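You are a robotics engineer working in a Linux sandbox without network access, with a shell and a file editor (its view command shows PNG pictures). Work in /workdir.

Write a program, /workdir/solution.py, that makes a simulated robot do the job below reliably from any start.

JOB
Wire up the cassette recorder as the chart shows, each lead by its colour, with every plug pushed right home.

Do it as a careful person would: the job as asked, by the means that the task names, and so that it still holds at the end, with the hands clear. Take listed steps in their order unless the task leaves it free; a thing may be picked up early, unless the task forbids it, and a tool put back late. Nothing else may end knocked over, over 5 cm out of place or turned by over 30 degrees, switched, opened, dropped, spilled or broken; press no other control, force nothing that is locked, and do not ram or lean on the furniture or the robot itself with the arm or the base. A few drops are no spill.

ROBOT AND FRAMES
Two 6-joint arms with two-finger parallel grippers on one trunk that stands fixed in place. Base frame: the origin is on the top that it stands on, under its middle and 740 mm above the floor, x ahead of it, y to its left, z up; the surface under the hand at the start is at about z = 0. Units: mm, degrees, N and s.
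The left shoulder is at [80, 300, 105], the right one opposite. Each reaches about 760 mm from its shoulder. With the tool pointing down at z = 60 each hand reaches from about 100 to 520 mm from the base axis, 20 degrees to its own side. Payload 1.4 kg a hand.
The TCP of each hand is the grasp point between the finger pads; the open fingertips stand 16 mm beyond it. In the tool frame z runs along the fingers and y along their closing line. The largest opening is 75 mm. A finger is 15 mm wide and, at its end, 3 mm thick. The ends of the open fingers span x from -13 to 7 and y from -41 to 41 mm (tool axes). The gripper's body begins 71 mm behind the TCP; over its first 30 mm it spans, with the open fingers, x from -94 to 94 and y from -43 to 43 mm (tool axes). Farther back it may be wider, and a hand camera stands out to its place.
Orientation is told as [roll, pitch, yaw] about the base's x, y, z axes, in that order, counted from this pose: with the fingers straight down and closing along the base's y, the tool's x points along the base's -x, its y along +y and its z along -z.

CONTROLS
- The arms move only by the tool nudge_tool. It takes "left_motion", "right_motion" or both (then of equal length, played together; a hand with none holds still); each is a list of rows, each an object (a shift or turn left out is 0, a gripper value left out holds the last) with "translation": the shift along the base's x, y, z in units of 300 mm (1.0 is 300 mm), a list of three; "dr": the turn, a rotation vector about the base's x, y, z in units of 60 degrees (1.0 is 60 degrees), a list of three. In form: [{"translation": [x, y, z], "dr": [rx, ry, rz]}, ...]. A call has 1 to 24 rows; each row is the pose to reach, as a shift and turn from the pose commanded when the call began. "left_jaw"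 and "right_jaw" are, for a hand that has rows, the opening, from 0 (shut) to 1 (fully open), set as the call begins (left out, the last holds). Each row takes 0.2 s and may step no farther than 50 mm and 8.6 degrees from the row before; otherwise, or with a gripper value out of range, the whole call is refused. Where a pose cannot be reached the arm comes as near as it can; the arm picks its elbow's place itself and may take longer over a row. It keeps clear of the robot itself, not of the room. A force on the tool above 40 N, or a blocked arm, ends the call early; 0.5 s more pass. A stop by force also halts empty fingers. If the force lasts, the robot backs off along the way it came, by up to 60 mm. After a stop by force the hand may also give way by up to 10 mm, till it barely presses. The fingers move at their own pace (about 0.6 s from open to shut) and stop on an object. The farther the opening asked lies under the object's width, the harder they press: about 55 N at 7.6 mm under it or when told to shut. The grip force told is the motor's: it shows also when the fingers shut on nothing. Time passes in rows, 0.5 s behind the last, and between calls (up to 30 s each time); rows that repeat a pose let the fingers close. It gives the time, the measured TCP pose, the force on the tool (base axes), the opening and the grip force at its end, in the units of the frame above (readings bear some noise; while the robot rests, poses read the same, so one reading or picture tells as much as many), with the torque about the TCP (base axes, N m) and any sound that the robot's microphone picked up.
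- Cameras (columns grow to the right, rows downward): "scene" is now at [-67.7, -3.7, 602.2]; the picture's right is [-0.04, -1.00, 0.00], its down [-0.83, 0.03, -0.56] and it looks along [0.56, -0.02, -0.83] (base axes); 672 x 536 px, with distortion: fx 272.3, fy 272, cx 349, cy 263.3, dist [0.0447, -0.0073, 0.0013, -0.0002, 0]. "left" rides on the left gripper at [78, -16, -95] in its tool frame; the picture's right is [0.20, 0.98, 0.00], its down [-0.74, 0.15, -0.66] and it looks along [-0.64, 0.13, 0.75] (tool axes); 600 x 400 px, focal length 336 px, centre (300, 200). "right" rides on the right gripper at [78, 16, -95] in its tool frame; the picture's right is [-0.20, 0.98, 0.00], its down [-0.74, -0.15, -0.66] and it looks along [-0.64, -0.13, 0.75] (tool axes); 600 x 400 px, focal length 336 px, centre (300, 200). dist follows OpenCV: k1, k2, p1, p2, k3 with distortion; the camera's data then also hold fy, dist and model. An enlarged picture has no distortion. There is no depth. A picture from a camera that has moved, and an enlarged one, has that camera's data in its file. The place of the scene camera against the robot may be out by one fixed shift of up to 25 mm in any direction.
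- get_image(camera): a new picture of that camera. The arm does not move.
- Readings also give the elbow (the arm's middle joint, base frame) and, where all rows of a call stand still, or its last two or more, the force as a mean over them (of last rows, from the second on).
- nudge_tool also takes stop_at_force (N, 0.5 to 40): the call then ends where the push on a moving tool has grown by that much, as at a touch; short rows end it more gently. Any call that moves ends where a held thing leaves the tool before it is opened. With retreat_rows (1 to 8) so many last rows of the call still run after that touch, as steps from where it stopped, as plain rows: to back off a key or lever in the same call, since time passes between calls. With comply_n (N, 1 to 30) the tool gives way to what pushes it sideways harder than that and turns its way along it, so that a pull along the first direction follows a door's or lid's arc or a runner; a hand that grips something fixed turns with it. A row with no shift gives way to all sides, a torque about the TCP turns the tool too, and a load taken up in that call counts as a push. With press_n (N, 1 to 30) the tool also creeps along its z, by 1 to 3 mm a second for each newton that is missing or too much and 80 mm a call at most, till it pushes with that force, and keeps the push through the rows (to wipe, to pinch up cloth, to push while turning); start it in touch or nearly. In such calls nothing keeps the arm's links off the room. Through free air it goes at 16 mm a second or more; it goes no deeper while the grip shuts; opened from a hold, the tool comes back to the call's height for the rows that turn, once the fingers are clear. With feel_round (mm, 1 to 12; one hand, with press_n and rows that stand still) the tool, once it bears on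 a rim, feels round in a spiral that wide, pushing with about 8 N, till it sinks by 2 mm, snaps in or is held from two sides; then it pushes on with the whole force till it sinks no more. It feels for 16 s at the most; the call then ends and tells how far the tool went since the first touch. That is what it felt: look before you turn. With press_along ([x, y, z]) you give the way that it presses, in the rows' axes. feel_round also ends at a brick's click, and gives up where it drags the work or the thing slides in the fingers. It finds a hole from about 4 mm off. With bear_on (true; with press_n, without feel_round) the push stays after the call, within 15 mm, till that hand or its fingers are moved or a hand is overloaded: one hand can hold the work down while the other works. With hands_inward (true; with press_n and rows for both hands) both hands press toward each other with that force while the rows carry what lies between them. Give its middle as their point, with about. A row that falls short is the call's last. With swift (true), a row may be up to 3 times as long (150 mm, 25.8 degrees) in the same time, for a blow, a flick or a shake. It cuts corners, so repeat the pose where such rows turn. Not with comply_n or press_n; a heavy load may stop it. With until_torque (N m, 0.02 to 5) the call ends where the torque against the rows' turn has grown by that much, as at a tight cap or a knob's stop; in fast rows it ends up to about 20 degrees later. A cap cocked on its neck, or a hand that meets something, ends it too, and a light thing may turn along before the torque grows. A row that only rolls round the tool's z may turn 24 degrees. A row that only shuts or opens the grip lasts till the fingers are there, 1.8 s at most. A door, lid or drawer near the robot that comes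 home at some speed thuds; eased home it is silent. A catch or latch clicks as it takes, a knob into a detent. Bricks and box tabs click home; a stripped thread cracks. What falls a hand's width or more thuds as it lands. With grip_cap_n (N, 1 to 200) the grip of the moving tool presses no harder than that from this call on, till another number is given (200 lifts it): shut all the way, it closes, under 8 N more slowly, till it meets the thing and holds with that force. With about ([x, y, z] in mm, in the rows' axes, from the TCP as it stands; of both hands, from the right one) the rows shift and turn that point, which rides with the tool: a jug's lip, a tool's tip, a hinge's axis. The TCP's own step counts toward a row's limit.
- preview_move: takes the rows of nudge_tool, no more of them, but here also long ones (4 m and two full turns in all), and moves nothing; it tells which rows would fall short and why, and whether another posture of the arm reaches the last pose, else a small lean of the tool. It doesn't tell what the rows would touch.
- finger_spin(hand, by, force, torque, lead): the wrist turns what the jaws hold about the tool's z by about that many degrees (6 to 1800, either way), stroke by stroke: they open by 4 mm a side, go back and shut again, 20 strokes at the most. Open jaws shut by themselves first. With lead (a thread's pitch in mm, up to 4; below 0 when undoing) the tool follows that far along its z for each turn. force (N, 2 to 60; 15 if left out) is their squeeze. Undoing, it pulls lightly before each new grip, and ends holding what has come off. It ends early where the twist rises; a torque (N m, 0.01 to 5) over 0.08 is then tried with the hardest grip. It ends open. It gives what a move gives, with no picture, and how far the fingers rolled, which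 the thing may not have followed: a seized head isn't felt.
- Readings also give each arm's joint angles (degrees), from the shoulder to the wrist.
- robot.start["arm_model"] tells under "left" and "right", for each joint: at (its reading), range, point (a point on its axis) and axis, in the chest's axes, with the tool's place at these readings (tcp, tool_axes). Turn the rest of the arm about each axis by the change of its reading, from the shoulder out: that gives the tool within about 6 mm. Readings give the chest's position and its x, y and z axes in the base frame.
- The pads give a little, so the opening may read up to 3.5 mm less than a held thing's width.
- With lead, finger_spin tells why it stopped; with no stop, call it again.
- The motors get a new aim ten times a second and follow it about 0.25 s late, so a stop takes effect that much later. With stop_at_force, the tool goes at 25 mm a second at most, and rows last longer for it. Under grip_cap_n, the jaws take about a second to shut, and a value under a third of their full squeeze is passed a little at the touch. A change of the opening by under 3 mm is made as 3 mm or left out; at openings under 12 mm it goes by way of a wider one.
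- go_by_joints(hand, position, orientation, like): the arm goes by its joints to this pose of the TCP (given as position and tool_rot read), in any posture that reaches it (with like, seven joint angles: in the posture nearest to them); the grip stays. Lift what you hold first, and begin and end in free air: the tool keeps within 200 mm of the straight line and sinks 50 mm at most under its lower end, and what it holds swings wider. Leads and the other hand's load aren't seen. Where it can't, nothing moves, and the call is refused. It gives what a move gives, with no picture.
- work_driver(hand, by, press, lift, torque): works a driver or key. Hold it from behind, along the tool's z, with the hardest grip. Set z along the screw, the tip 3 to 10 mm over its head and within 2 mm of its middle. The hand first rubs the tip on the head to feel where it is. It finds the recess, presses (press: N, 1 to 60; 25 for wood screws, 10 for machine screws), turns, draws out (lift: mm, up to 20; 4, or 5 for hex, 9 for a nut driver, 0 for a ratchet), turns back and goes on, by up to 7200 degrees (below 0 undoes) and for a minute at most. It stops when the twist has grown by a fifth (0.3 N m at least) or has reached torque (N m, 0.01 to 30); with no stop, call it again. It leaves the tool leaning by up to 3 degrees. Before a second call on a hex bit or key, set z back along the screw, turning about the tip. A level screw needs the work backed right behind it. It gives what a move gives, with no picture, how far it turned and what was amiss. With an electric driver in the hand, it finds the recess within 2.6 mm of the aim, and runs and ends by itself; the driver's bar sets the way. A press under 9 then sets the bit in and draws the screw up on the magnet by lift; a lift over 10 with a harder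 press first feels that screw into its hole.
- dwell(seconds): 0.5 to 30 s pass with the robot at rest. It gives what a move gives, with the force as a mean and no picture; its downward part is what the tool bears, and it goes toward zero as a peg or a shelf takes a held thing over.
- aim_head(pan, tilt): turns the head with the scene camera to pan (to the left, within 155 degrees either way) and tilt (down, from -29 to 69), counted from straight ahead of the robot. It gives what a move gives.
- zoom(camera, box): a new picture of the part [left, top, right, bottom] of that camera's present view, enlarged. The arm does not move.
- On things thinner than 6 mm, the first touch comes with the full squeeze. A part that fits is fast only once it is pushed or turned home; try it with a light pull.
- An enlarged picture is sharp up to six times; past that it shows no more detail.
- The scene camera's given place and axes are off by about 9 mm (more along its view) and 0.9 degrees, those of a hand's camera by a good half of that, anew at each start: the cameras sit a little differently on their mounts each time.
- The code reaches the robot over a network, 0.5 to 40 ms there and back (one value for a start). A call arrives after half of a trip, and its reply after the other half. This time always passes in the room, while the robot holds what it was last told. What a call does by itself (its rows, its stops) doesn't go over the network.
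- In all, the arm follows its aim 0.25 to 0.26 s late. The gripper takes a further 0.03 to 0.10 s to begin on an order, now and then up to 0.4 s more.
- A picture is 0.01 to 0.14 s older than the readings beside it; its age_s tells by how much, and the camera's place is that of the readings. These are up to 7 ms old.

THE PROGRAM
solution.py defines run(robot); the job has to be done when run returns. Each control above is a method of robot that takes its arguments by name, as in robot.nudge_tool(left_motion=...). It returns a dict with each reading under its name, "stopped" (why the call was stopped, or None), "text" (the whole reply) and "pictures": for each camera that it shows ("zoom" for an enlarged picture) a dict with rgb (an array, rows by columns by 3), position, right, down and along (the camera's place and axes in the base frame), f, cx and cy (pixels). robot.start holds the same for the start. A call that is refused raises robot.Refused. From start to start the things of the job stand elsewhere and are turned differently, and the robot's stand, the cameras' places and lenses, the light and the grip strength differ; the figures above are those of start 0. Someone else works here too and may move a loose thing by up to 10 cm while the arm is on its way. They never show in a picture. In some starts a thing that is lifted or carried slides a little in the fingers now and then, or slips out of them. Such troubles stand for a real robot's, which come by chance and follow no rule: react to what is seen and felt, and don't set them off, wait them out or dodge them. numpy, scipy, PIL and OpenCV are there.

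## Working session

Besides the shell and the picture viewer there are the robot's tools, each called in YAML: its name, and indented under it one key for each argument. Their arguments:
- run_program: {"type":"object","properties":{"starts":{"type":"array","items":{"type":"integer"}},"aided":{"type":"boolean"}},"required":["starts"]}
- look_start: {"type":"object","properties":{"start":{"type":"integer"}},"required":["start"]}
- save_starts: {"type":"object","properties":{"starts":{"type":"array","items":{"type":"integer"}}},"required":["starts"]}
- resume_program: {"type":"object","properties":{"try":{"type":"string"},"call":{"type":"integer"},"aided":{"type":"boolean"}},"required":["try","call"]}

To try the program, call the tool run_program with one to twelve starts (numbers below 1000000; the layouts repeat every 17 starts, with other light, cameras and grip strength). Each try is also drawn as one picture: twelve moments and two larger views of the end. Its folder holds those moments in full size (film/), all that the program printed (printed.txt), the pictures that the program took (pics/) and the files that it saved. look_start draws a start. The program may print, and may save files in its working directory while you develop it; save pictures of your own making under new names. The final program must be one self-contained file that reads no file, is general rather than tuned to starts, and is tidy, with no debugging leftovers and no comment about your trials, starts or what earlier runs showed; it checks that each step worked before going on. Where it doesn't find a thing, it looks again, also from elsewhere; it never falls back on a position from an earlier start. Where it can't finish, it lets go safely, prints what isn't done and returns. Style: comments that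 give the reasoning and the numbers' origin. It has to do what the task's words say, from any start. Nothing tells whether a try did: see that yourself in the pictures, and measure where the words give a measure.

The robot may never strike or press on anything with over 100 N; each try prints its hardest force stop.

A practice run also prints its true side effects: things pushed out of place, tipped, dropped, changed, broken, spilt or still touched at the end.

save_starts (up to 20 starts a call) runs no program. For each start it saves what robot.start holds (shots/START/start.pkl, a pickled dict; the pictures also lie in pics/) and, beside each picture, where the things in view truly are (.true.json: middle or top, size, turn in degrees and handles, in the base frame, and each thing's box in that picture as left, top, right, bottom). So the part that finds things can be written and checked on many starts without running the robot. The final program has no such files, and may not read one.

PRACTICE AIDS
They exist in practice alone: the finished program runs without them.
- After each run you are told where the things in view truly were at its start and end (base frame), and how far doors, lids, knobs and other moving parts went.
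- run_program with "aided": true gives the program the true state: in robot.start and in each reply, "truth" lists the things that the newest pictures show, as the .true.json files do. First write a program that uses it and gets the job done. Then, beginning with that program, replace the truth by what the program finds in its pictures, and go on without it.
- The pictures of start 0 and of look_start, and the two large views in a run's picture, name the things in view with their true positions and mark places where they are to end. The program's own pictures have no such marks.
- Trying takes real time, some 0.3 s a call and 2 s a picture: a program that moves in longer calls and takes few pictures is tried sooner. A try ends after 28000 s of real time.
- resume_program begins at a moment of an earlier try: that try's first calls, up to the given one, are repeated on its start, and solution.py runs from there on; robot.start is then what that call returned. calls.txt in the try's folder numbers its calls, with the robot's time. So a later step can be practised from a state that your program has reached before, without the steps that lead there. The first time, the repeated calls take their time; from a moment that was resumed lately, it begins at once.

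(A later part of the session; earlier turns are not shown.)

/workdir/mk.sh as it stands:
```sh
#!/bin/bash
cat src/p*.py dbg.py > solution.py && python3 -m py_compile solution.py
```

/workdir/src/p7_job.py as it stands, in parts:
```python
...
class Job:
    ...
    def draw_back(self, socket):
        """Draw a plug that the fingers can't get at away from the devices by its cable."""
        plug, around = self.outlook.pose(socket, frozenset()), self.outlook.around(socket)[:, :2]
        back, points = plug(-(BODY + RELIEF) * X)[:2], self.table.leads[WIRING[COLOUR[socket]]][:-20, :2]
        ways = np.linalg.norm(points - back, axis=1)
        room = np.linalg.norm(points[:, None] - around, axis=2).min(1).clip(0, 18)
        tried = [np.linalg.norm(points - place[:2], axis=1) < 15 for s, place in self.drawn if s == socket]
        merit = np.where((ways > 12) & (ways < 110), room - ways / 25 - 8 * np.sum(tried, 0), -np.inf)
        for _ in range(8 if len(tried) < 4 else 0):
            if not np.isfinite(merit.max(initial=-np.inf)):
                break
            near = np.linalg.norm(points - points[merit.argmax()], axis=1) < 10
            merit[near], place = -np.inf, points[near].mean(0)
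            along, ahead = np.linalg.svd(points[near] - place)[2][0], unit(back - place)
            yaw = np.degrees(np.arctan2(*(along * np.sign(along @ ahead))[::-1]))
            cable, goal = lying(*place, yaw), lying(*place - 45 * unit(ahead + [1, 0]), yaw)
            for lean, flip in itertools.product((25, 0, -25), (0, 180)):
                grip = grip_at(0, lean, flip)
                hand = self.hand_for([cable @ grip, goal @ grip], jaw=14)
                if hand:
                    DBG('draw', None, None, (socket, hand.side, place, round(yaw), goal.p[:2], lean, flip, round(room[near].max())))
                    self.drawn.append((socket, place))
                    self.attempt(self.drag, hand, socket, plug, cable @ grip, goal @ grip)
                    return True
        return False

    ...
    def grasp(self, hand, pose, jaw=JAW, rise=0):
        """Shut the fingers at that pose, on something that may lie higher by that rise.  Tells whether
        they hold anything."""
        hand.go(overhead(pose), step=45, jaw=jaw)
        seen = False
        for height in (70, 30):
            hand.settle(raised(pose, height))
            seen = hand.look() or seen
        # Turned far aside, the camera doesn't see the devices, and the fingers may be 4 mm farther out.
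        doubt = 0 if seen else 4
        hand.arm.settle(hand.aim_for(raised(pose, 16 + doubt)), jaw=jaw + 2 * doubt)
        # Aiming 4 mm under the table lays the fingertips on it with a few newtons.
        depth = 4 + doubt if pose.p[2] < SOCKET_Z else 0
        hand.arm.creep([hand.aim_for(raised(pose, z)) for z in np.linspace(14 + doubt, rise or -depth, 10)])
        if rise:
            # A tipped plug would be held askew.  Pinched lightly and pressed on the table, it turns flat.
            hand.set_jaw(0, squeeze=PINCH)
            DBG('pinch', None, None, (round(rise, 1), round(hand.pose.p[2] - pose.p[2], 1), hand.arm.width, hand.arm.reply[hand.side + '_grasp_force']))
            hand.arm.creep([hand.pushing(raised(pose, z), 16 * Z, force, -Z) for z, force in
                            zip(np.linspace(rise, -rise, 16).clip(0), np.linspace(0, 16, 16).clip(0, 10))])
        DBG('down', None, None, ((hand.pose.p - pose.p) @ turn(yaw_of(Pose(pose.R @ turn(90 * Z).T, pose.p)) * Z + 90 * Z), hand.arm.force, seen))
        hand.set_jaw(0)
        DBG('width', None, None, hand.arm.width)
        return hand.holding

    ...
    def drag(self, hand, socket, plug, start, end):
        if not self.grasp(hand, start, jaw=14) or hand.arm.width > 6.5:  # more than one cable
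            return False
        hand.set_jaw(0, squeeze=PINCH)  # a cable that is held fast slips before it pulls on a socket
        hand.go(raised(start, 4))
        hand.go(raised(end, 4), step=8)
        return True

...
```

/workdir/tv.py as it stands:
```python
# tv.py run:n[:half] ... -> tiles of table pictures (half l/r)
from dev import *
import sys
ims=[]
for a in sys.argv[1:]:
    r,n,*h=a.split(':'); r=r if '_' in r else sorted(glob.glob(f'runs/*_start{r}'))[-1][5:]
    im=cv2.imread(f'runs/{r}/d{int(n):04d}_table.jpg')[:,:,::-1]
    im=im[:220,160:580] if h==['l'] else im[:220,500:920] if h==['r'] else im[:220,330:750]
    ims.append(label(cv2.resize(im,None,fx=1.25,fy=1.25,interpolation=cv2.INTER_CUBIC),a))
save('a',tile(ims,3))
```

resume_program:
  try: "019_start19"
  call: 436

```text
start 19: the program ran to its end; ended at 842 s after 268 calls; force stops 0; side effects: none; picture: runs/022_start19/film.png
truly, at the start (base frame, mm): white lead middle [216.0, 208.0, 3.0]; white plug middle [305.0, 258.0, 6.0], turned -78.0 degrees; white plug middle [317.0, 199.0, 6.0], turned -78.0 degrees; red lead middle [222.0, 76.0, 3.0]; red plug middle [310.0, 129.0, 6.0], turned -76.0 degrees; red plug middle [324.0, 71.0, 6.0], turned -76.0 degrees; blue lead middle [212.0, 315.0, 3.0]; blue plug middle [293.0, 376.0, 6.0], turned -70.0 degrees; blue plug middle [313.0, 319.0, 6.0], turned -70.0 degrees; green lead middle [252.0, -248.0, 3.0]; green plug middle [338.0, -193.0, 6.0], turned -75.0 degrees; green plug middle [354.0, -251.0, 6.0], turned -75.0 degrees; yellow lead middle [221.0, -14.0, 3.0]; yellow plug middle [317.0, 22.0, 6.0], turned -87.0 degrees; yellow plug middle [321.0, -38.0, 6.0], turned -87.0 degrees; black lead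 middle [149.0, -58.0, 4.0]
truly, at the end (base frame, mm): white lead middle [304.0, 197.0, 20.0]; white plug middle [393.0, 274.0, 38.0], turned -90.0 degrees; white plug middle [393.0, 119.0, 38.0], turned -90.0 degrees; red lead middle [303.0, 151.0, 21.0]; red plug middle [393.0, 226.0, 38.0], turned -90.0 degrees; red plug middle [393.0, 75.0, 38.0], turned -90.0 degrees; blue lead middle [308.0, 257.0, 25.0]; blue plug middle [393.0, 350.0, 38.0], turned -90.0 degrees; blue plug middle [393.0, 163.0, 38.0], turned -90.0 degrees; green lead middle [311.0, -156.0, 22.0]; green plug middle [393.0, -57.0, 38.0], turned -90.0 degrees; green plug middle [393.0, -254.0, 38.0], turned -91.0 degrees; yellow lead middle [306.0, -56.0, 21.0]; yellow plug middle [393.0, 31.0, 38.0], turned -90.0 degrees; yellow plug middle [393.0, -115.0, 38.0], turned -90.0 degrees; black lead middle [308.0, -86.0, 22.0]
All six leads are plugged in and home.
```

```bash
cd /workdir; python3 sm.py 022_start19 | cut -c1-250; python3 tv.py $(grep " table " runs/022_start19/log.txt | awk '{print "22_"$1}' | head -0) 022_start19:$(grep " table " runs/022_start19/log.txt | awk 'NR==1{print $1}'):m 022_start19:$(grep " table " runs/022_start19/log.txt | awk 'NR==2{print $1}'):m 022_start19:$(grep " table " runs/022_start19/log.txt | awk 'NR==3{print $1}'):m
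```

```text
== 022_start19
18 T8+4 7(-11,-7,39)N c1.01/0 r1.73 DRAW[7 right -77. -64.2 34 -118.9 -80.6 25 0 15] d(0.9 4.) W0.0
40 T8+4 1(-83,218,48)l c0.09/0 r1.71 H(27 -10 0 0.56) L2.5 L1.4 E(4. 0.2 -0.1) P24/19N:0.4
76 T9+3 0(-101,327,20)l c0.0/0 r1.46 H(26 -10 0 0.64) L2.0 E(6.4 0.2 0.2) P20/22N:0.5
109 T10+2 3(-46,245,-5)l c0.17/0 r1.52 H(27 -10 0 0.58) E(4.3 0. 0.) P20/21N:0.2
139 T11+1 7(-6,-2,23)N c1.06/1 r1.36 DRAW[7 right -89.3 -68.1 35 -130.7 -85.8 25 0 11] d(1.7 4.5) W0.1
159 T11+1 7(-16,-3,40)N c1.02/2 r1.39 SHIFT[7 right -15.7 -2.9 40 -50. -63. 41 -32 -46. 0. 21.0] SLIDE[-40 30 0]
180 T11+1 7(-15,-67,14)r c0.11/0 r0.41 PINCH[1.5 5.7 12.4 6.2] SLIDE[-40 0 0] H(29 -11 0 0.48) E(3.7 0.3 0.4) P20/20N:-1.0
210 T12+0 
```

View /workdir/v/a.png

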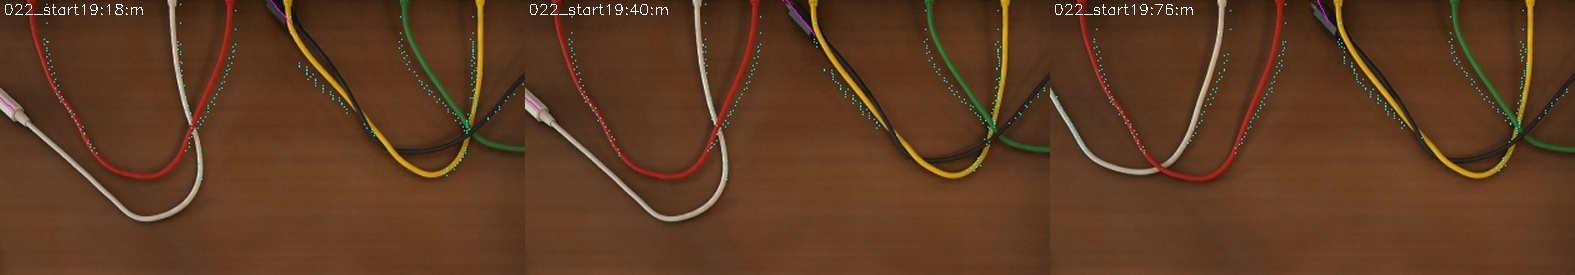

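```bash
cd /workdir && python3 - <<'E'
def sub(f,a,b,n=1):
    s=open(f).read(); assert s.count(a)==n,(f,a,s.count(a)); open(f,'w').write(s.replace(a,b))
sub('src/p7_job.py',"[cable @ grip, goal @ grip], jaw=14)","[cable @ grip, goal @ grip])")
sub('src/p7_job.py',"self.grasp(hand, start, jaw=14)","self.grasp(hand, start)")
sub('src/p7_job.py',"np.linspace(14 + doubt, rise or -depth, 10)])","np.linspace(14 + doubt, rise - 2 if rise else -depth, 10)])")
E
./mk.sh; python3 -c "import ast;ast.parse(open('solution.py').read())"
```

```text
(no output)
```

run_program:
  starts: [42,48,58,36,44,47,60,22,23,46,32,18]

```text
start 42: the program ran to its end; ended at 692 s after 547 calls; force stops 0; side effects: none; picture: runs/023_start42/film.png
truly, at the start (base frame, mm): white lead middle [167.0, 111.0, 5.0]; white plug middle [270.0, 120.0, 7.0], turned -99.0 degrees; white plug middle [254.0, 62.0, 7.0], turned -101.0 degrees; red lead middle [245.0, 67.0, 3.0]; red plug middle [345.0, 90.0, 6.0], turned -95.0 degrees; red plug middle [340.0, 30.0, 6.0], turned -95.0 degrees; blue lead middle [176.0, 169.0, 3.0]; blue plug middle [258.0, 230.0, 6.0], turned -71.0 degrees; blue plug middle [278.0, 173.0, 6.0], turned -71.0 degrees; green lead middle [180.0, -233.0, 4.0]; green plug middle [281.0, -234.0, 7.0], turned -106.0 degrees; green plug middle [265.0, -292.0, 6.0], turned -108.0 degrees; yellow lead middle [248.0, -46.0, 3.0]; yellow plug middle [344.0, -13.0, 6.0], turned -88.0 degrees; yellow plug middle [346.0, -73.0, 6.0], turned -88.0 degrees; black lead middle [198.0, -167.0, 4.0]
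truly, at the end (base frame, mm): white lead middle [303.0, 147.0, 23.0]; white plug middle [393.0, 224.0, 38.0], turned -90.0 degrees; white plug middle [393.0, 69.0, 38.0], turned -90.0 degrees; red lead middle [303.0, 101.0, 20.0]; red plug middle [393.0, 176.0, 38.0], turned -90.0 degrees; red plug middle [393.0, 25.0, 38.0], turned -91.0 degrees; blue lead middle [309.0, 207.0, 21.0]; blue plug middle [393.0, 300.0, 38.0], turned -90.0 degrees; blue plug middle [393.0, 113.0, 38.0], turned -90.0 degrees; green lead middle [310.0, -205.0, 24.0]; green plug middle [393.0, -107.0, 38.0], turned -90.0 degrees; green plug middle [393.0, -304.0, 38.0], turned -90.0 degrees; yellow lead middle [305.0, -106.0, 22.0]; yellow plug middle [393.0, -19.0, 38.0], turned -90.0 degrees; yellow plug middle [393.0, -165.0, 38.0], turned -90.0 degrees; black lead middle [306.0, -136.0, 25.0]
All six leads are plugged in and home.

start 48: the program ran to its end; ended at 1318 s after 1136 calls; force stops 1, the hardest at 40 N; side effects: none; picture: runs/023_start48/film.png
truly, at the start (base frame, mm): white lead middle [212.0, 130.0, 5.0]; white plug middle [314.0, 137.0, 6.0], turned -104.0 degrees; white plug middle [299.0, 79.0, 6.0], turned -105.0 degrees; red lead middle [241.0, -4.0, 3.0]; red plug middle [339.0, 26.0, 6.0], turned -90.0 degrees; red plug middle [339.0, -34.0, 6.0], turned -90.0 degrees; blue lead middle [188.0, 191.0, 4.0]; blue plug middle [265.0, 262.0, 6.0], turned -63.0 degrees; blue plug middle [286.0, 206.0, 7.0], turned -63.0 degrees; green lead middle [170.0, -305.0, 3.0]; green plug middle [264.0, -267.0, 6.0], turned -85.0 degrees; green plug middle [269.0, -327.0, 6.0], turned -85.0 degrees; yellow lead middle [186.0, -110.0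, 3.0]; yellow plug middle [270.0, -51.0, 6.0], turned -73.0 degrees; yellow plug middle [288.0, -109.0, 6.0], turned -73.0 degrees; black lead middle [234.0, -143.0, 4.0]
truly, at the end (base frame, mm): white lead middle [304.0, 97.0, 20.0]; white plug middle [393.0, 174.0, 38.0], turned -90.0 degrees; white plug middle [393.0, 19.0, 38.0], turned -90.0 degrees; red lead middle [303.0, 50.0, 22.0]; red plug middle [393.0, 126.0, 38.0], turned -90.0 degrees; red plug middle [393.0, -25.0, 38.0], turned -90.0 degrees; blue lead middle [310.0, 157.0, 20.0]; blue plug middle [393.0, 250.0, 38.0], turned -90.0 degrees; blue plug middle [393.0, 63.0, 38.0], turned -90.0 degrees; green lead middle [313.0, -258.0, 19.0]; green plug middle [393.0, -157.0, 38.0], turned -90.0 degrees; green plug middle [393.0, -354.0, 38.0], turned -91.0 degrees; yellow lead middle [314.0, -148.0, 12.0]; yellow plug middle [393.0, -69.0, 38.0], turned -90.0 degrees; yellow plug middle [352.0, -228.0, 6.0], turned 11.0 degrees; black lead middle [311.0, -185.0, 15.0]
Not finished: the yellow plug is not home in microphone.

start 58: the program ran to its end; ended at 729 s after 562 calls; force stops 0; side effects: none; picture: runs/023_start58/film.png
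truly, at the start (base frame, mm): white lead middle [169.0, -51.0, 3.0]; white plug middle [266.0, -20.0, 6.0], turned -89.0 degrees; white plug middle [267.0, -80.0, 6.0], turned -89.0 degrees; red lead middle [254.0, -106.0, 4.0]; red plug middle [350.0, -78.0, 6.0], turned -88.0 degrees; red plug middle [352.0, -138.0, 6.0], turned -88.0 degrees; blue lead middle [238.0, 106.0, 3.0]; blue plug middle [297.0, 189.0, 6.0], turned -52.0 degrees; blue plug middle [333.0, 142.0, 6.0], turned -52.0 degrees; green lead middle [254.0, -365.0, 3.0]; green plug middle [350.0, -401.0, 6.0], turned -128.0 degrees; green plug middle [313.0, -448.0, 6.0], turned -128.0 degrees; yellow lead middle [186.0, -185.0, 3.0]; yellow plug middle [283.0, -151.0, 6.0], turned -88.0 degrees; yellow plug middle [285.0, -211.0, 6.0], turned -88.0 degrees; black lead middle [262.0, -261.0, 3.0]
truly, at the end (base frame, mm): white lead middle [305.0, -12.0, 21.0]; white plug middle [393.0, 74.0, 38.0], turned -90.0 degrees; white plug middle [393.0, -81.0, 38.0], turned -90.0 degrees; red lead middle [306.0, -35.0, 23.0]; red plug middle [393.0, 26.0, 38.0], turned -90.0 degrees; red plug middle [393.0, -125.0, 38.0], turned -91.0 degrees; blue lead middle [308.0, 56.0, 25.0]; blue plug middle [393.0, 150.0, 38.0], turned -90.0 degrees; blue plug middle [393.0, -37.0, 38.0], turned -90.0 degrees; green lead middle [310.0, -356.0, 26.0]; green plug middle [393.0, -257.0, 38.0], turned -90.0 degrees; green plug middle [393.0, -454.0, 38.0], turned -90.0 degrees; yellow lead middle [303.0, -242.0, 20.0]; yellow plug middle [393.0, -169.0, 38.0], turned -90.0 degrees; yellow plug middle [393.0, -315.0, 38.0], turned -90.0 degrees; black lead middle [306.0, -296.0, 20.0]
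All six leads are plugged in and home.

start 36: the program ran to its end; ended at 737 s after 594 calls; force stops 0; side effects: none; picture: runs/023_start36/film.png
truly, at the start (base frame, mm): white lead middle [216.0, 208.0, 3.0]; white plug middle [305.0, 258.0, 6.0], turned -78.0 degrees; white plug middle [317.0, 199.0, 6.0], turned -78.0 degrees; red lead middle [222.0, 76.0, 3.0]; red plug middle [310.0, 129.0, 6.0], turned -76.0 degrees; red plug middle [324.0, 71.0, 6.0], turned -76.0 degrees; blue lead middle [212.0, 315.0, 3.0]; blue plug middle [293.0, 376.0, 6.0], turned -70.0 degrees; blue plug middle [313.0, 319.0, 6.0], turned -70.0 degrees; green lead middle [252.0, -248.0, 3.0]; green plug middle [338.0, -193.0, 6.0], turned -75.0 degrees; green plug middle [354.0, -251.0, 6.0], turned -75.0 degrees; yellow lead middle [221.0, -14.0, 3.0]; yellow plug middle [317.0, 22.0, 6.0], turned -87.0 degrees; yellow plug middle [321.0, -38.0, 6.0], turned -87.0 degrees; black lead middle [149.0, -58.0, 4.0]
truly, at the end (base frame, mm): white lead middle [304.0, 197.0, 20.0]; white plug middle [393.0, 274.0, 38.0], turned -90.0 degrees; white plug middle [393.0, 119.0, 38.0], turned -90.0 degrees; red lead middle [303.0, 150.0, 21.0]; red plug middle [393.0, 226.0, 38.0], turned -90.0 degrees; red plug middle [393.0, 75.0, 38.0], turned -90.0 degrees; blue lead middle [308.0, 257.0, 25.0]; blue plug middle [393.0, 350.0, 38.0], turned -90.0 degrees; blue plug middle [393.0, 163.0, 38.0], turned -90.0 degrees; green lead middle [311.0, -156.0, 22.0]; green plug middle [393.0, -57.0, 38.0], turned -90.0 degrees; green plug middle [393.0, -254.0, 38.0], turned -91.0 degrees; yellow lead middle [306.0, -55.0, 23.0]; yellow plug middle [393.0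, 31.0, 38.0], turned -90.0 degrees; yellow plug middle [393.0, -115.0, 38.0], turned -90.0 degrees; black lead middle [310.0, -85.0, 24.0]
All six leads are plugged in and home.

start 44: the program ran to its end; ended at 727 s after 563 calls; force stops 0; side effects: none; picture: runs/023_start44/film.png
truly, at the start (base frame, mm): white lead middle [168.0, 26.0, 4.0]; white plug middle [259.0, 72.0, 6.0], turned -81.0 degrees; white plug middle [268.0, 12.0, 7.0], turned -81.0 degrees; red lead middle [249.0, 26.0, 3.0]; red plug middle [348.0, 52.0, 6.0], turned -93.0 degrees; red plug middle [345.0, -8.0, 6.0], turned -93.0 degrees; blue lead middle [231.0, 240.0, 3.0]; blue plug middle [328.0, 272.0, 6.0], turned -89.0 degrees; blue plug middle [329.0, 212.0, 6.0], turned -89.0 degrees; green lead middle [175.0, -373.0, 3.0]; green plug middle [258.0, -313.0, 6.0], turned -71.0 degrees; green plug middle [277.0, -370.0, 6.0], turned -71.0 degrees; yellow lead middle [195.0, -104.0, 3.0]; yellow plug middle [286.0, -59.0, 6.0], turned -81.0 degrees; yellow plug middle [296.0, -118.0, 6.0], turned -81.0 degrees; black lead middle [258.0, -214.0, 3.0]
truly, at the end (base frame, mm): white lead middle [308.0, 85.0, 22.0]; white plug middle [393.0, 174.0, 38.0], turned -90.0 degrees; white plug middle [393.0, 19.0, 38.0], turned -91.0 degrees; red lead middle [305.0, 58.0, 19.0]; red plug middle [393.0, 126.0, 38.0], turned -90.0 degrees; red plug middle [393.0, -25.0, 38.0], turned -91.0 degrees; blue lead middle [309.0, 157.0, 22.0]; blue plug middle [393.0, 250.0, 38.0], turned -90.0 degrees; blue plug middle [393.0, 63.0, 38.0], turned -91.0 degrees; green lead middle [310.0, -256.0, 24.0]; green plug middle [393.0, -157.0, 38.0], turned -90.0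 degrees; green plug middle [393.0, -354.0, 38.0], turned -91.0 degrees; yellow lead middle [302.0, -142.0, 22.0]; yellow plug middle [393.0, -69.0, 38.0], turned -90.0 degrees; yellow plug middle [393.0, -215.0, 38.0], turned -91.0 degrees; black lead middle [306.0, -196.0, 19.0]
All six leads are plugged in and home.

start 47: the program ran to its end; ended at 969 s after 781 calls; force stops 0; side effects: none; picture: runs/023_start47/film.png
truly, at the start (base frame, mm): white lead middle [236.0, 121.0, 3.0]; white plug middle [337.0, 148.0, 6.0], turned -108.0 degrees; white plug middle [318.0, 91.0, 6.0], turned -108.0 degrees; red lead middle [254.0, 2.0, 3.0]; red plug middle [348.0, 43.0, 6.0], turned -83.0 degrees; red plug middle [355.0, -16.0, 6.0], turned -83.0 degrees; blue lead middle [129.0, 129.0, 3.0]; blue plug middle [219.0, 176.0, 6.0], turned -80.0 degrees; blue plug middle [230.0, 117.0, 6.0], turned -80.0 degrees; green lead middle [178.0, -350.0, 3.0]; green plug middle [260.0, -289.0, 6.0], turned -71.0 degrees; green plug middle [280.0, -346.0, 6.0], turned -71.0 degrees; yellow lead middle [199.0, -85.0, 3.0]; yellow plug middle [299.0, -67.0, 6.0], turned -96.0 degrees; yellow plug middle [292.0, -127.0, 6.0], turned -97.0 degrees; black lead middle [204.0, -164.0, 3.0]
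truly, at the end (base frame, mm): white lead middle [309.0, 105.0, 21.0]; white plug middle [393.0, 174.0, 38.0], turned -90.0 degrees; white plug middle [393.0, 19.0, 38.0], turned -90.0 degrees; red lead middle [302.0, 51.0, 24.0]; red plug middle [393.0, 126.0, 38.0], turned -90.0 degrees; red plug middle [393.0, -25.0, 38.0], turned -90.0 degrees; blue lead middle [314.0, 140.0, 26.0]; blue plug middle [393.0, 250.0, 38.0], turned -89.0 degrees; blue plug middle [393.0, 63.0, 38.0], turned -90.0 degrees; green lead middle [310.0, -256.0, 25.0]; green plug middle [393.0, -157.0, 38.0], turned -90.0 degrees; green plug middle [393.0, -354.0, 38.0], turned -91.0 degrees; yellow lead middle [304.0, -151.0, 20.0]; yellow plug middle [393.0, -69.0, 38.0], turned -90.0 degrees; yellow plug middle [393.0, -215.0, 38.0], turned -90.0 degrees; black lead middle [305.0, -195.0, 22.0]
All six leads are plugged in and home.

start 60: the program ran to its end; ended at 678 s after 570 calls; force stops 0; side effects: none; picture: runs/023_start60/film.png
truly, at the start (base frame, mm): white lead middle [225.0, 121.0, 3.0]; white plug middle [303.0, 186.0, 6.0], turned -67.0 degrees; white plug middle [326.0, 131.0, 6.0], turned -67.0 degrees; red lead middle [241.0, 33.0, 3.0]; red plug middle [336.0, 71.0, 6.0], turned -86.0 degrees; red plug middle [341.0, 11.0, 6.0], turned -86.0 degrees; blue lead middle [245.0, 328.0, 3.0]; blue plug middle [344.0, 352.0, 6.0], turned -94.0 degrees; blue plug middle [340.0, 292.0, 6.0], turned -94.0 degrees; green lead middle [194.0, -288.0, 3.0]; green plug middle [285.0, -241.0, 6.0], turned -80.0 degrees; green plug middle [295.0, -301.0, 6.0], turned -80.0 degrees; yellow lead middle [201.0, -78.0, 5.0]; yellow plug middle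 [292.0, -29.0, 6.0], turned -78.0 degrees; yellow plug middle [300.0, -86.0, 6.0], turned -79.0 degrees; black lead middle [217.0, -148.0, 4.0]
truly, at the end (base frame, mm): white lead middle [304.0, 146.0, 20.0]; white plug middle [393.0, 224.0, 38.0], turned -90.0 degrees; white plug middle [393.0, 69.0, 38.0], turned -90.0 degrees; red lead middle [303.0, 101.0, 21.0]; red plug middle [393.0, 176.0, 38.0], turned -90.0 degrees; red plug middle [393.0, 25.0, 38.0], turned -90.0 degrees; blue lead middle [308.0, 206.0, 24.0]; blue plug middle [393.0, 300.0, 38.0], turned -90.0 degrees; blue plug middle [393.0, 113.0, 38.0], turned -90.0 degrees; green lead middle [271.0, -323.0, 14.0]; green plug middle [299.0, -244.0, 6.0], turned -59.0 degrees; green plug middle [393.0, -304.0, 38.0], turned -89.0 degrees; yellow lead middle [305.0, -87.0, 18.0]; yellow plug middle [393.0, -19.0, 38.0], turned -90.0 degrees; yellow plug middle [393.0, -165.0, 38.0], turned -91.0 degrees; black lead middle [265.0, -124.0, 8.0]
Not finished: the right arm could not be parked; the black plug is not home in recorder DC; the green plug is not home in recorder OUT R; the black plug is not home in battery DC.

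start 22: the program ran to its end; ended at 100 s after 92 calls; force stops 0; side effects: none; picture: runs/023_start22/film.png
truly, at the start (base frame, mm): white lead middle [166.0, 111.0, 4.0]; white plug middle [270.0, 127.0, 6.0], turned -99.0 degrees; white plug middle [250.0, 49.0, 7.0], turned -109.0 degrees; red lead middle [233.0, 46.0, 3.0]; red plug middle [333.0, 64.0, 6.0], turned -102.0 degrees; red plug middle [327.0, 4.0, 6.0], turned -96.0 degrees; blue lead middle [228.0, 268.0, 3.0]; blue plug middle [325.0, 298.0, 6.0], turned -90.0 degrees; blue plug middle [325.0, 238.0, 6.0], turned -90.0 degrees; green lead middle [241.0, -330.0, 3.0]; green plug middle [339.0, -302.0, 6.0], turned -92.0 degrees; green plug middle [338.0, -362.0, 6.0], turned -92.0 degrees; yellow lead middle [220.0, -69.0, 3.0]; yellow plug middle [319.0, -44.0, 6.0], turned -93.0 degrees; yellow plug middle [316.0, -104.0, 6.0], turned -93.0 degrees; black lead middle [203.0, -226.0, 3.0]
truly, at the end (base frame, mm): white lead middle [166.0, 111.0, 4.0]; white plug middle [270.0, 127.0, 6.0], turned -99.0 degrees; white plug middle [250.0, 49.0, 7.0], turned -109.0 degrees; red lead middle [233.0, 46.0, 3.0]; red plug middle [333.0, 64.0, 6.0], turned -102.0 degrees; red plug middle [327.0, 4.0, 6.0], turned -96.0 degrees; blue lead middle [228.0, 268.0, 3.0]; blue plug middle [325.0, 298.0, 6.0], turned -90.0 degrees; blue plug middle [325.0, 238.0, 6.0], turned -90.0 degrees; green lead middle [278.0, -349.0, 15.0]; green plug middle [347.0, -296.0, 7.0], turned -82.0 degrees; green plug middle [393.0, -354.0, 38.0], turned -90.0 degrees; yellow lead middle [220.0, -69.0, 3.0]; yellow plug middle [319.0, -44.0, 6.0], turned -93.0 degrees; yellow plug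 middle [316.0, -104.0, 6.0], turned -93.0 degrees; black lead middle [202.0, -226.0, 3.0]
Not finished: the right arm could not be parked; the blue plug is not home in left speaker; the white plug is not home in tuner OUT L; the red plug is not home in tuner OUT R; the blue plug is not home in recorder OUT L; the white plug is not home in recorder IN L; the red plug is not home in recorder IN R; the yellow plug is not home in recorder MIC; the black plug is not home in recorder DC; the green plug is not home in recorder OUT R; the yellow plug is not home in microphone; the black plug is not home in battery DC.

start 23: the program ran to its end; ended at 907 s after 751 calls; force stops 0; side effects: none; picture: runs/023_start23/film.png
truly, at the start (base frame, mm): white lead middle [144.0, 61.0, 3.0]; white plug middle [245.0, 73.0, 6.0], turned -100.0 degrees; white plug middle [234.0, 14.0, 7.0], turned -100.0 degrees; red lead middle [245.0, 18.0, 3.0]; red plug middle [337.0, 62.0, 6.0], turned -82.0 degrees; red plug middle [346.0, 3.0, 6.0], turned -82.0 degrees; blue lead middle [174.0, 228.0, 3.0]; blue plug middle [273.0, 252.0, 6.0], turned -94.0 degrees; blue plug middle [269.0, 192.0, 6.0], turned -94.0 degrees; green lead middle [236.0, -370.0, 3.0]; green plug middle [332.0, -334.0, 6.0], turned -87.0 degrees; green plug middle [335.0, -394.0, 6.0], turned -87.0 degrees; yellow lead middle [226.0, -96.0, 3.0]; yellow plug middle [324.0, -65.0, 6.0], turned -90.0 degrees; yellow plug middle [324.0, -125.0, 6.0], turned -90.0 degrees; black lead middle [182.0, -194.0, 3.0]
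truly, at the end (base frame, mm): white lead middle [313.0, 95.0, 18.0]; white plug middle [393.0, 174.0, 38.0], turned -90.0 degrees; white plug middle [392.0, 19.0, 38.0], turned -90.0 degrees; red lead middle [304.0, 52.0, 20.0]; red plug middle [393.0, 126.0, 38.0], turned -90.0 degrees; red plug middle [393.0, -25.0, 38.0], turned -90.0 degrees; blue lead middle [308.0, 157.0, 26.0]; blue plug middle [393.0, 250.0, 38.0], turned -90.0 degrees; blue plug middle [393.0, 63.0, 38.0], turned -90.0 degrees; green lead middle [310.0, -256.0, 25.0]; green plug middle [393.0, -157.0, 38.0], turned -90.0 degrees; green plug middle [393.0, -354.0, 38.0], turned -91.0 degrees; yellow lead middle [303.0, -142.0, 20.0]; yellow plug middle [393.0, -69.0, 38.0], turned -90.0 degrees; yellow plug middle [393.0, -215.0, 38.0], turned -91.0 degrees; black lead middle [306.0, -196.0, 20.0]
All six leads are plugged in and home.

start 46: the program ran to its end; ended at 655 s after 530 calls; force stops 0; side effects: none; picture: runs/023_start46/film.png
truly, at the start (base frame, mm): white lead middle [239.0, 43.0, 3.0]; white plug middle [333.0, 82.0, 6.0], turned -85.0 degrees; white plug middle [338.0, 22.0, 6.0], turned -85.0 degrees; red lead middle [231.0, -38.0, 3.0]; red plug middle [331.0, -18.0, 6.0], turned -96.0 degrees; red plug middle [325.0, -78.0, 6.0], turned -96.0 degrees; blue lead middle [239.0, 167.0, 3.0]; blue plug middle [332.0, 207.0, 6.0], turned -84.0 degrees; blue plug middle [338.0, 147.0, 6.0], turned -84.0 degrees; green lead middle [251.0, -345.0, 3.0]; green plug middle [352.0, -350.0, 6.0], turned -108.0 degrees; green plug middle [331.0, -407.0, 6.0], turned -111.0 degrees; yellow lead middle [251.0, -165.0, 3.0]; yellow plug middle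 [345.0, -126.0, 6.0], turned -84.0 degrees; yellow plug middle [351.0, -186.0, 6.0], turned -84.0 degrees; black lead middle [213.0, -255.0, 3.0]
truly, at the end (base frame, mm): white lead middle [304.0, 47.0, 20.0]; white plug middle [393.0, 124.0, 38.0], turned -90.0 degrees; white plug middle [393.0, -31.0, 38.0], turned -90.0 degrees; red lead middle [303.0, 1.0, 21.0]; red plug middle [393.0, 76.0, 38.0], turned -90.0 degrees; red plug middle [393.0, -75.0, 38.0], turned -90.0 degrees; blue lead middle [308.0, 106.0, 25.0]; blue plug middle [393.0, 200.0, 38.0], turned -90.0 degrees; blue plug middle [393.0, 13.0, 38.0], turned -90.0 degrees; green lead middle [310.0, -306.0, 25.0]; green plug middle [393.0, -207.0, 38.0], turned -90.0 degrees; green plug middle [393.0, -404.0, 38.0], turned -91.0 degrees; yellow lead middle [303.0, -191.0, 20.0]; yellow plug middle [393.0, -119.0, 38.0], turned -90.0 degrees; yellow plug middle [393.0, -265.0, 38.0], turned -90.0 degrees; black lead middle [305.0, -247.0, 22.0]
All six leads are plugged in and home.

start 32: the program ran to its end; ended at 631 s after 503 calls; force stops 0; side effects: none; picture: runs/023_start32/film.png
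truly, at the start (base frame, mm): white lead middle [237.0, 117.0, 3.0]; white plug middle [337.0, 138.0, 6.0], turned -96.0 degrees; white plug middle [331.0, 78.0, 6.0], turned -96.0 degrees; red lead middle [259.0, -3.0, 3.0]; red plug middle [357.0, 27.0, 6.0], turned -90.0 degrees; red plug middle [357.0, -33.0, 6.0], turned -90.0 degrees; blue lead middle [255.0, 225.0, 3.0]; blue plug middle [348.0, 268.0, 6.0], turned -82.0 degrees; blue plug middle [356.0, 209.0, 6.0], turned -82.0 degrees; green lead middle [222.0, -350.0, 3.0]; green plug middle [318.0, -316.0, 6.0], turned -88.0 degrees; green plug middle [320.0, -376.0, 6.0], turned -88.0 degrees; yellow lead middle [255.0, -118.0, 3.0]; yellow plug middle [353.0, -87.0, 6.0], turned -90.0 degrees; yellow plug middle [353.0, -147.0, 6.0], turned -90.0 degrees; black lead middle [248.0, -265.0, 3.0]
truly, at the end (base frame, mm): white lead middle [304.0, 97.0, 20.0]; white plug middle [393.0, 174.0, 38.0], turned -90.0 degrees; white plug middle [393.0, 19.0, 38.0], turned -90.0 degrees; red lead middle [303.0, 51.0, 21.0]; red plug middle [393.0, 126.0, 38.0], turned -90.0 degrees; red plug middle [393.0, -25.0, 38.0], turned -90.0 degrees; blue lead middle [308.0, 156.0, 25.0]; blue plug middle [393.0, 250.0, 38.0], turned -90.0 degrees; blue plug middle [393.0, 63.0, 38.0], turned -90.0 degrees; green lead middle [310.0, -256.0, 25.0]; green plug middle [393.0, -157.0, 38.0], turned -90.0 degrees; green plug middle [393.0, -354.0, 38.0], turned -90.0 degrees; yellow lead middle [303.0, -141.0, 20.0]; yellow plug middle [393.0, -69.0, 38.0], turned -90.0 degrees; yellow plug middle [393.0, -215.0, 38.0], turned -90.0 degrees; black lead middle [305.0, -196.0, 22.0]
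All six leads are plugged in and home.

start 18: the program ran to its end; ended at 888 s after 704 calls; force stops 1, the hardest at 48 N; side effects: none; picture: runs/023_start18/film.png
truly, at the start (base frame, mm): white lead middle [225.0, 105.0, 3.0]; white plug middle [314.0, 155.0, 6.0], turned -78.0 degrees; white plug middle [326.0, 97.0, 6.0], turned -78.0 degrees; red lead middle [226.0, 17.0, 3.0]; red plug middle [327.0, 31.0, 6.0], turned -100.0 degrees; red plug middle [317.0, -28.0, 6.0], turned -100.0 degrees; blue lead middle [237.0, 246.0, 3.0]; blue plug middle [330.0, 287.0, 6.0], turned -83.0 degrees; blue plug middle [337.0, 227.0, 6.0], turned -83.0 degrees; green lead middle [163.0, -349.0, 3.0]; green plug middle [243.0, -285.0, 6.0], turned -69.0 degrees; green plug middle [265.0, -341.0, 6.0], turned -69.0 degrees; yellow lead middle [191.0, -115.0, 3.0]; yellow plug middle [286.0, -78.0, 6.0], turned -86.0 degrees; yellow plug middle [290.0, -138.0, 6.0], turned -86.0 degrees; black lead middle [249.0, -262.0, 3.0]
truly, at the end (base frame, mm): white lead middle [304.0, 97.0, 20.0]; white plug middle [393.0, 174.0, 38.0], turned -90.0 degrees; white plug middle [393.0, 19.0, 38.0], turned -90.0 degrees; red lead middle [303.0, 51.0, 21.0]; red plug middle [393.0, 126.0, 38.0], turned -90.0 degrees; red plug middle [393.0, -25.0, 38.0], turned -90.0 degrees; blue lead middle [308.0, 157.0, 25.0]; blue plug middle [393.0, 250.0, 38.0], turned -90.0 degrees; blue plug middle [393.0, 63.0, 38.0], turned -90.0 degrees; green lead middle [310.0, -256.0, 24.0]; green plug middle [393.0, -157.0, 38.0], turned -90.0 degrees; green plug middle [393.0, -354.0, 38.0], turned -91.0 degrees; yellow lead middle [304.0, -150.0, 19.0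]; yellow plug middle [393.0, -69.0, 38.0], turned -90.0 degrees; yellow plug middle [393.0, -215.0, 38.0], turned -90.0 degrees; black lead middle [305.0, -199.0, 21.0]
All six leads are plugged in and home.
```

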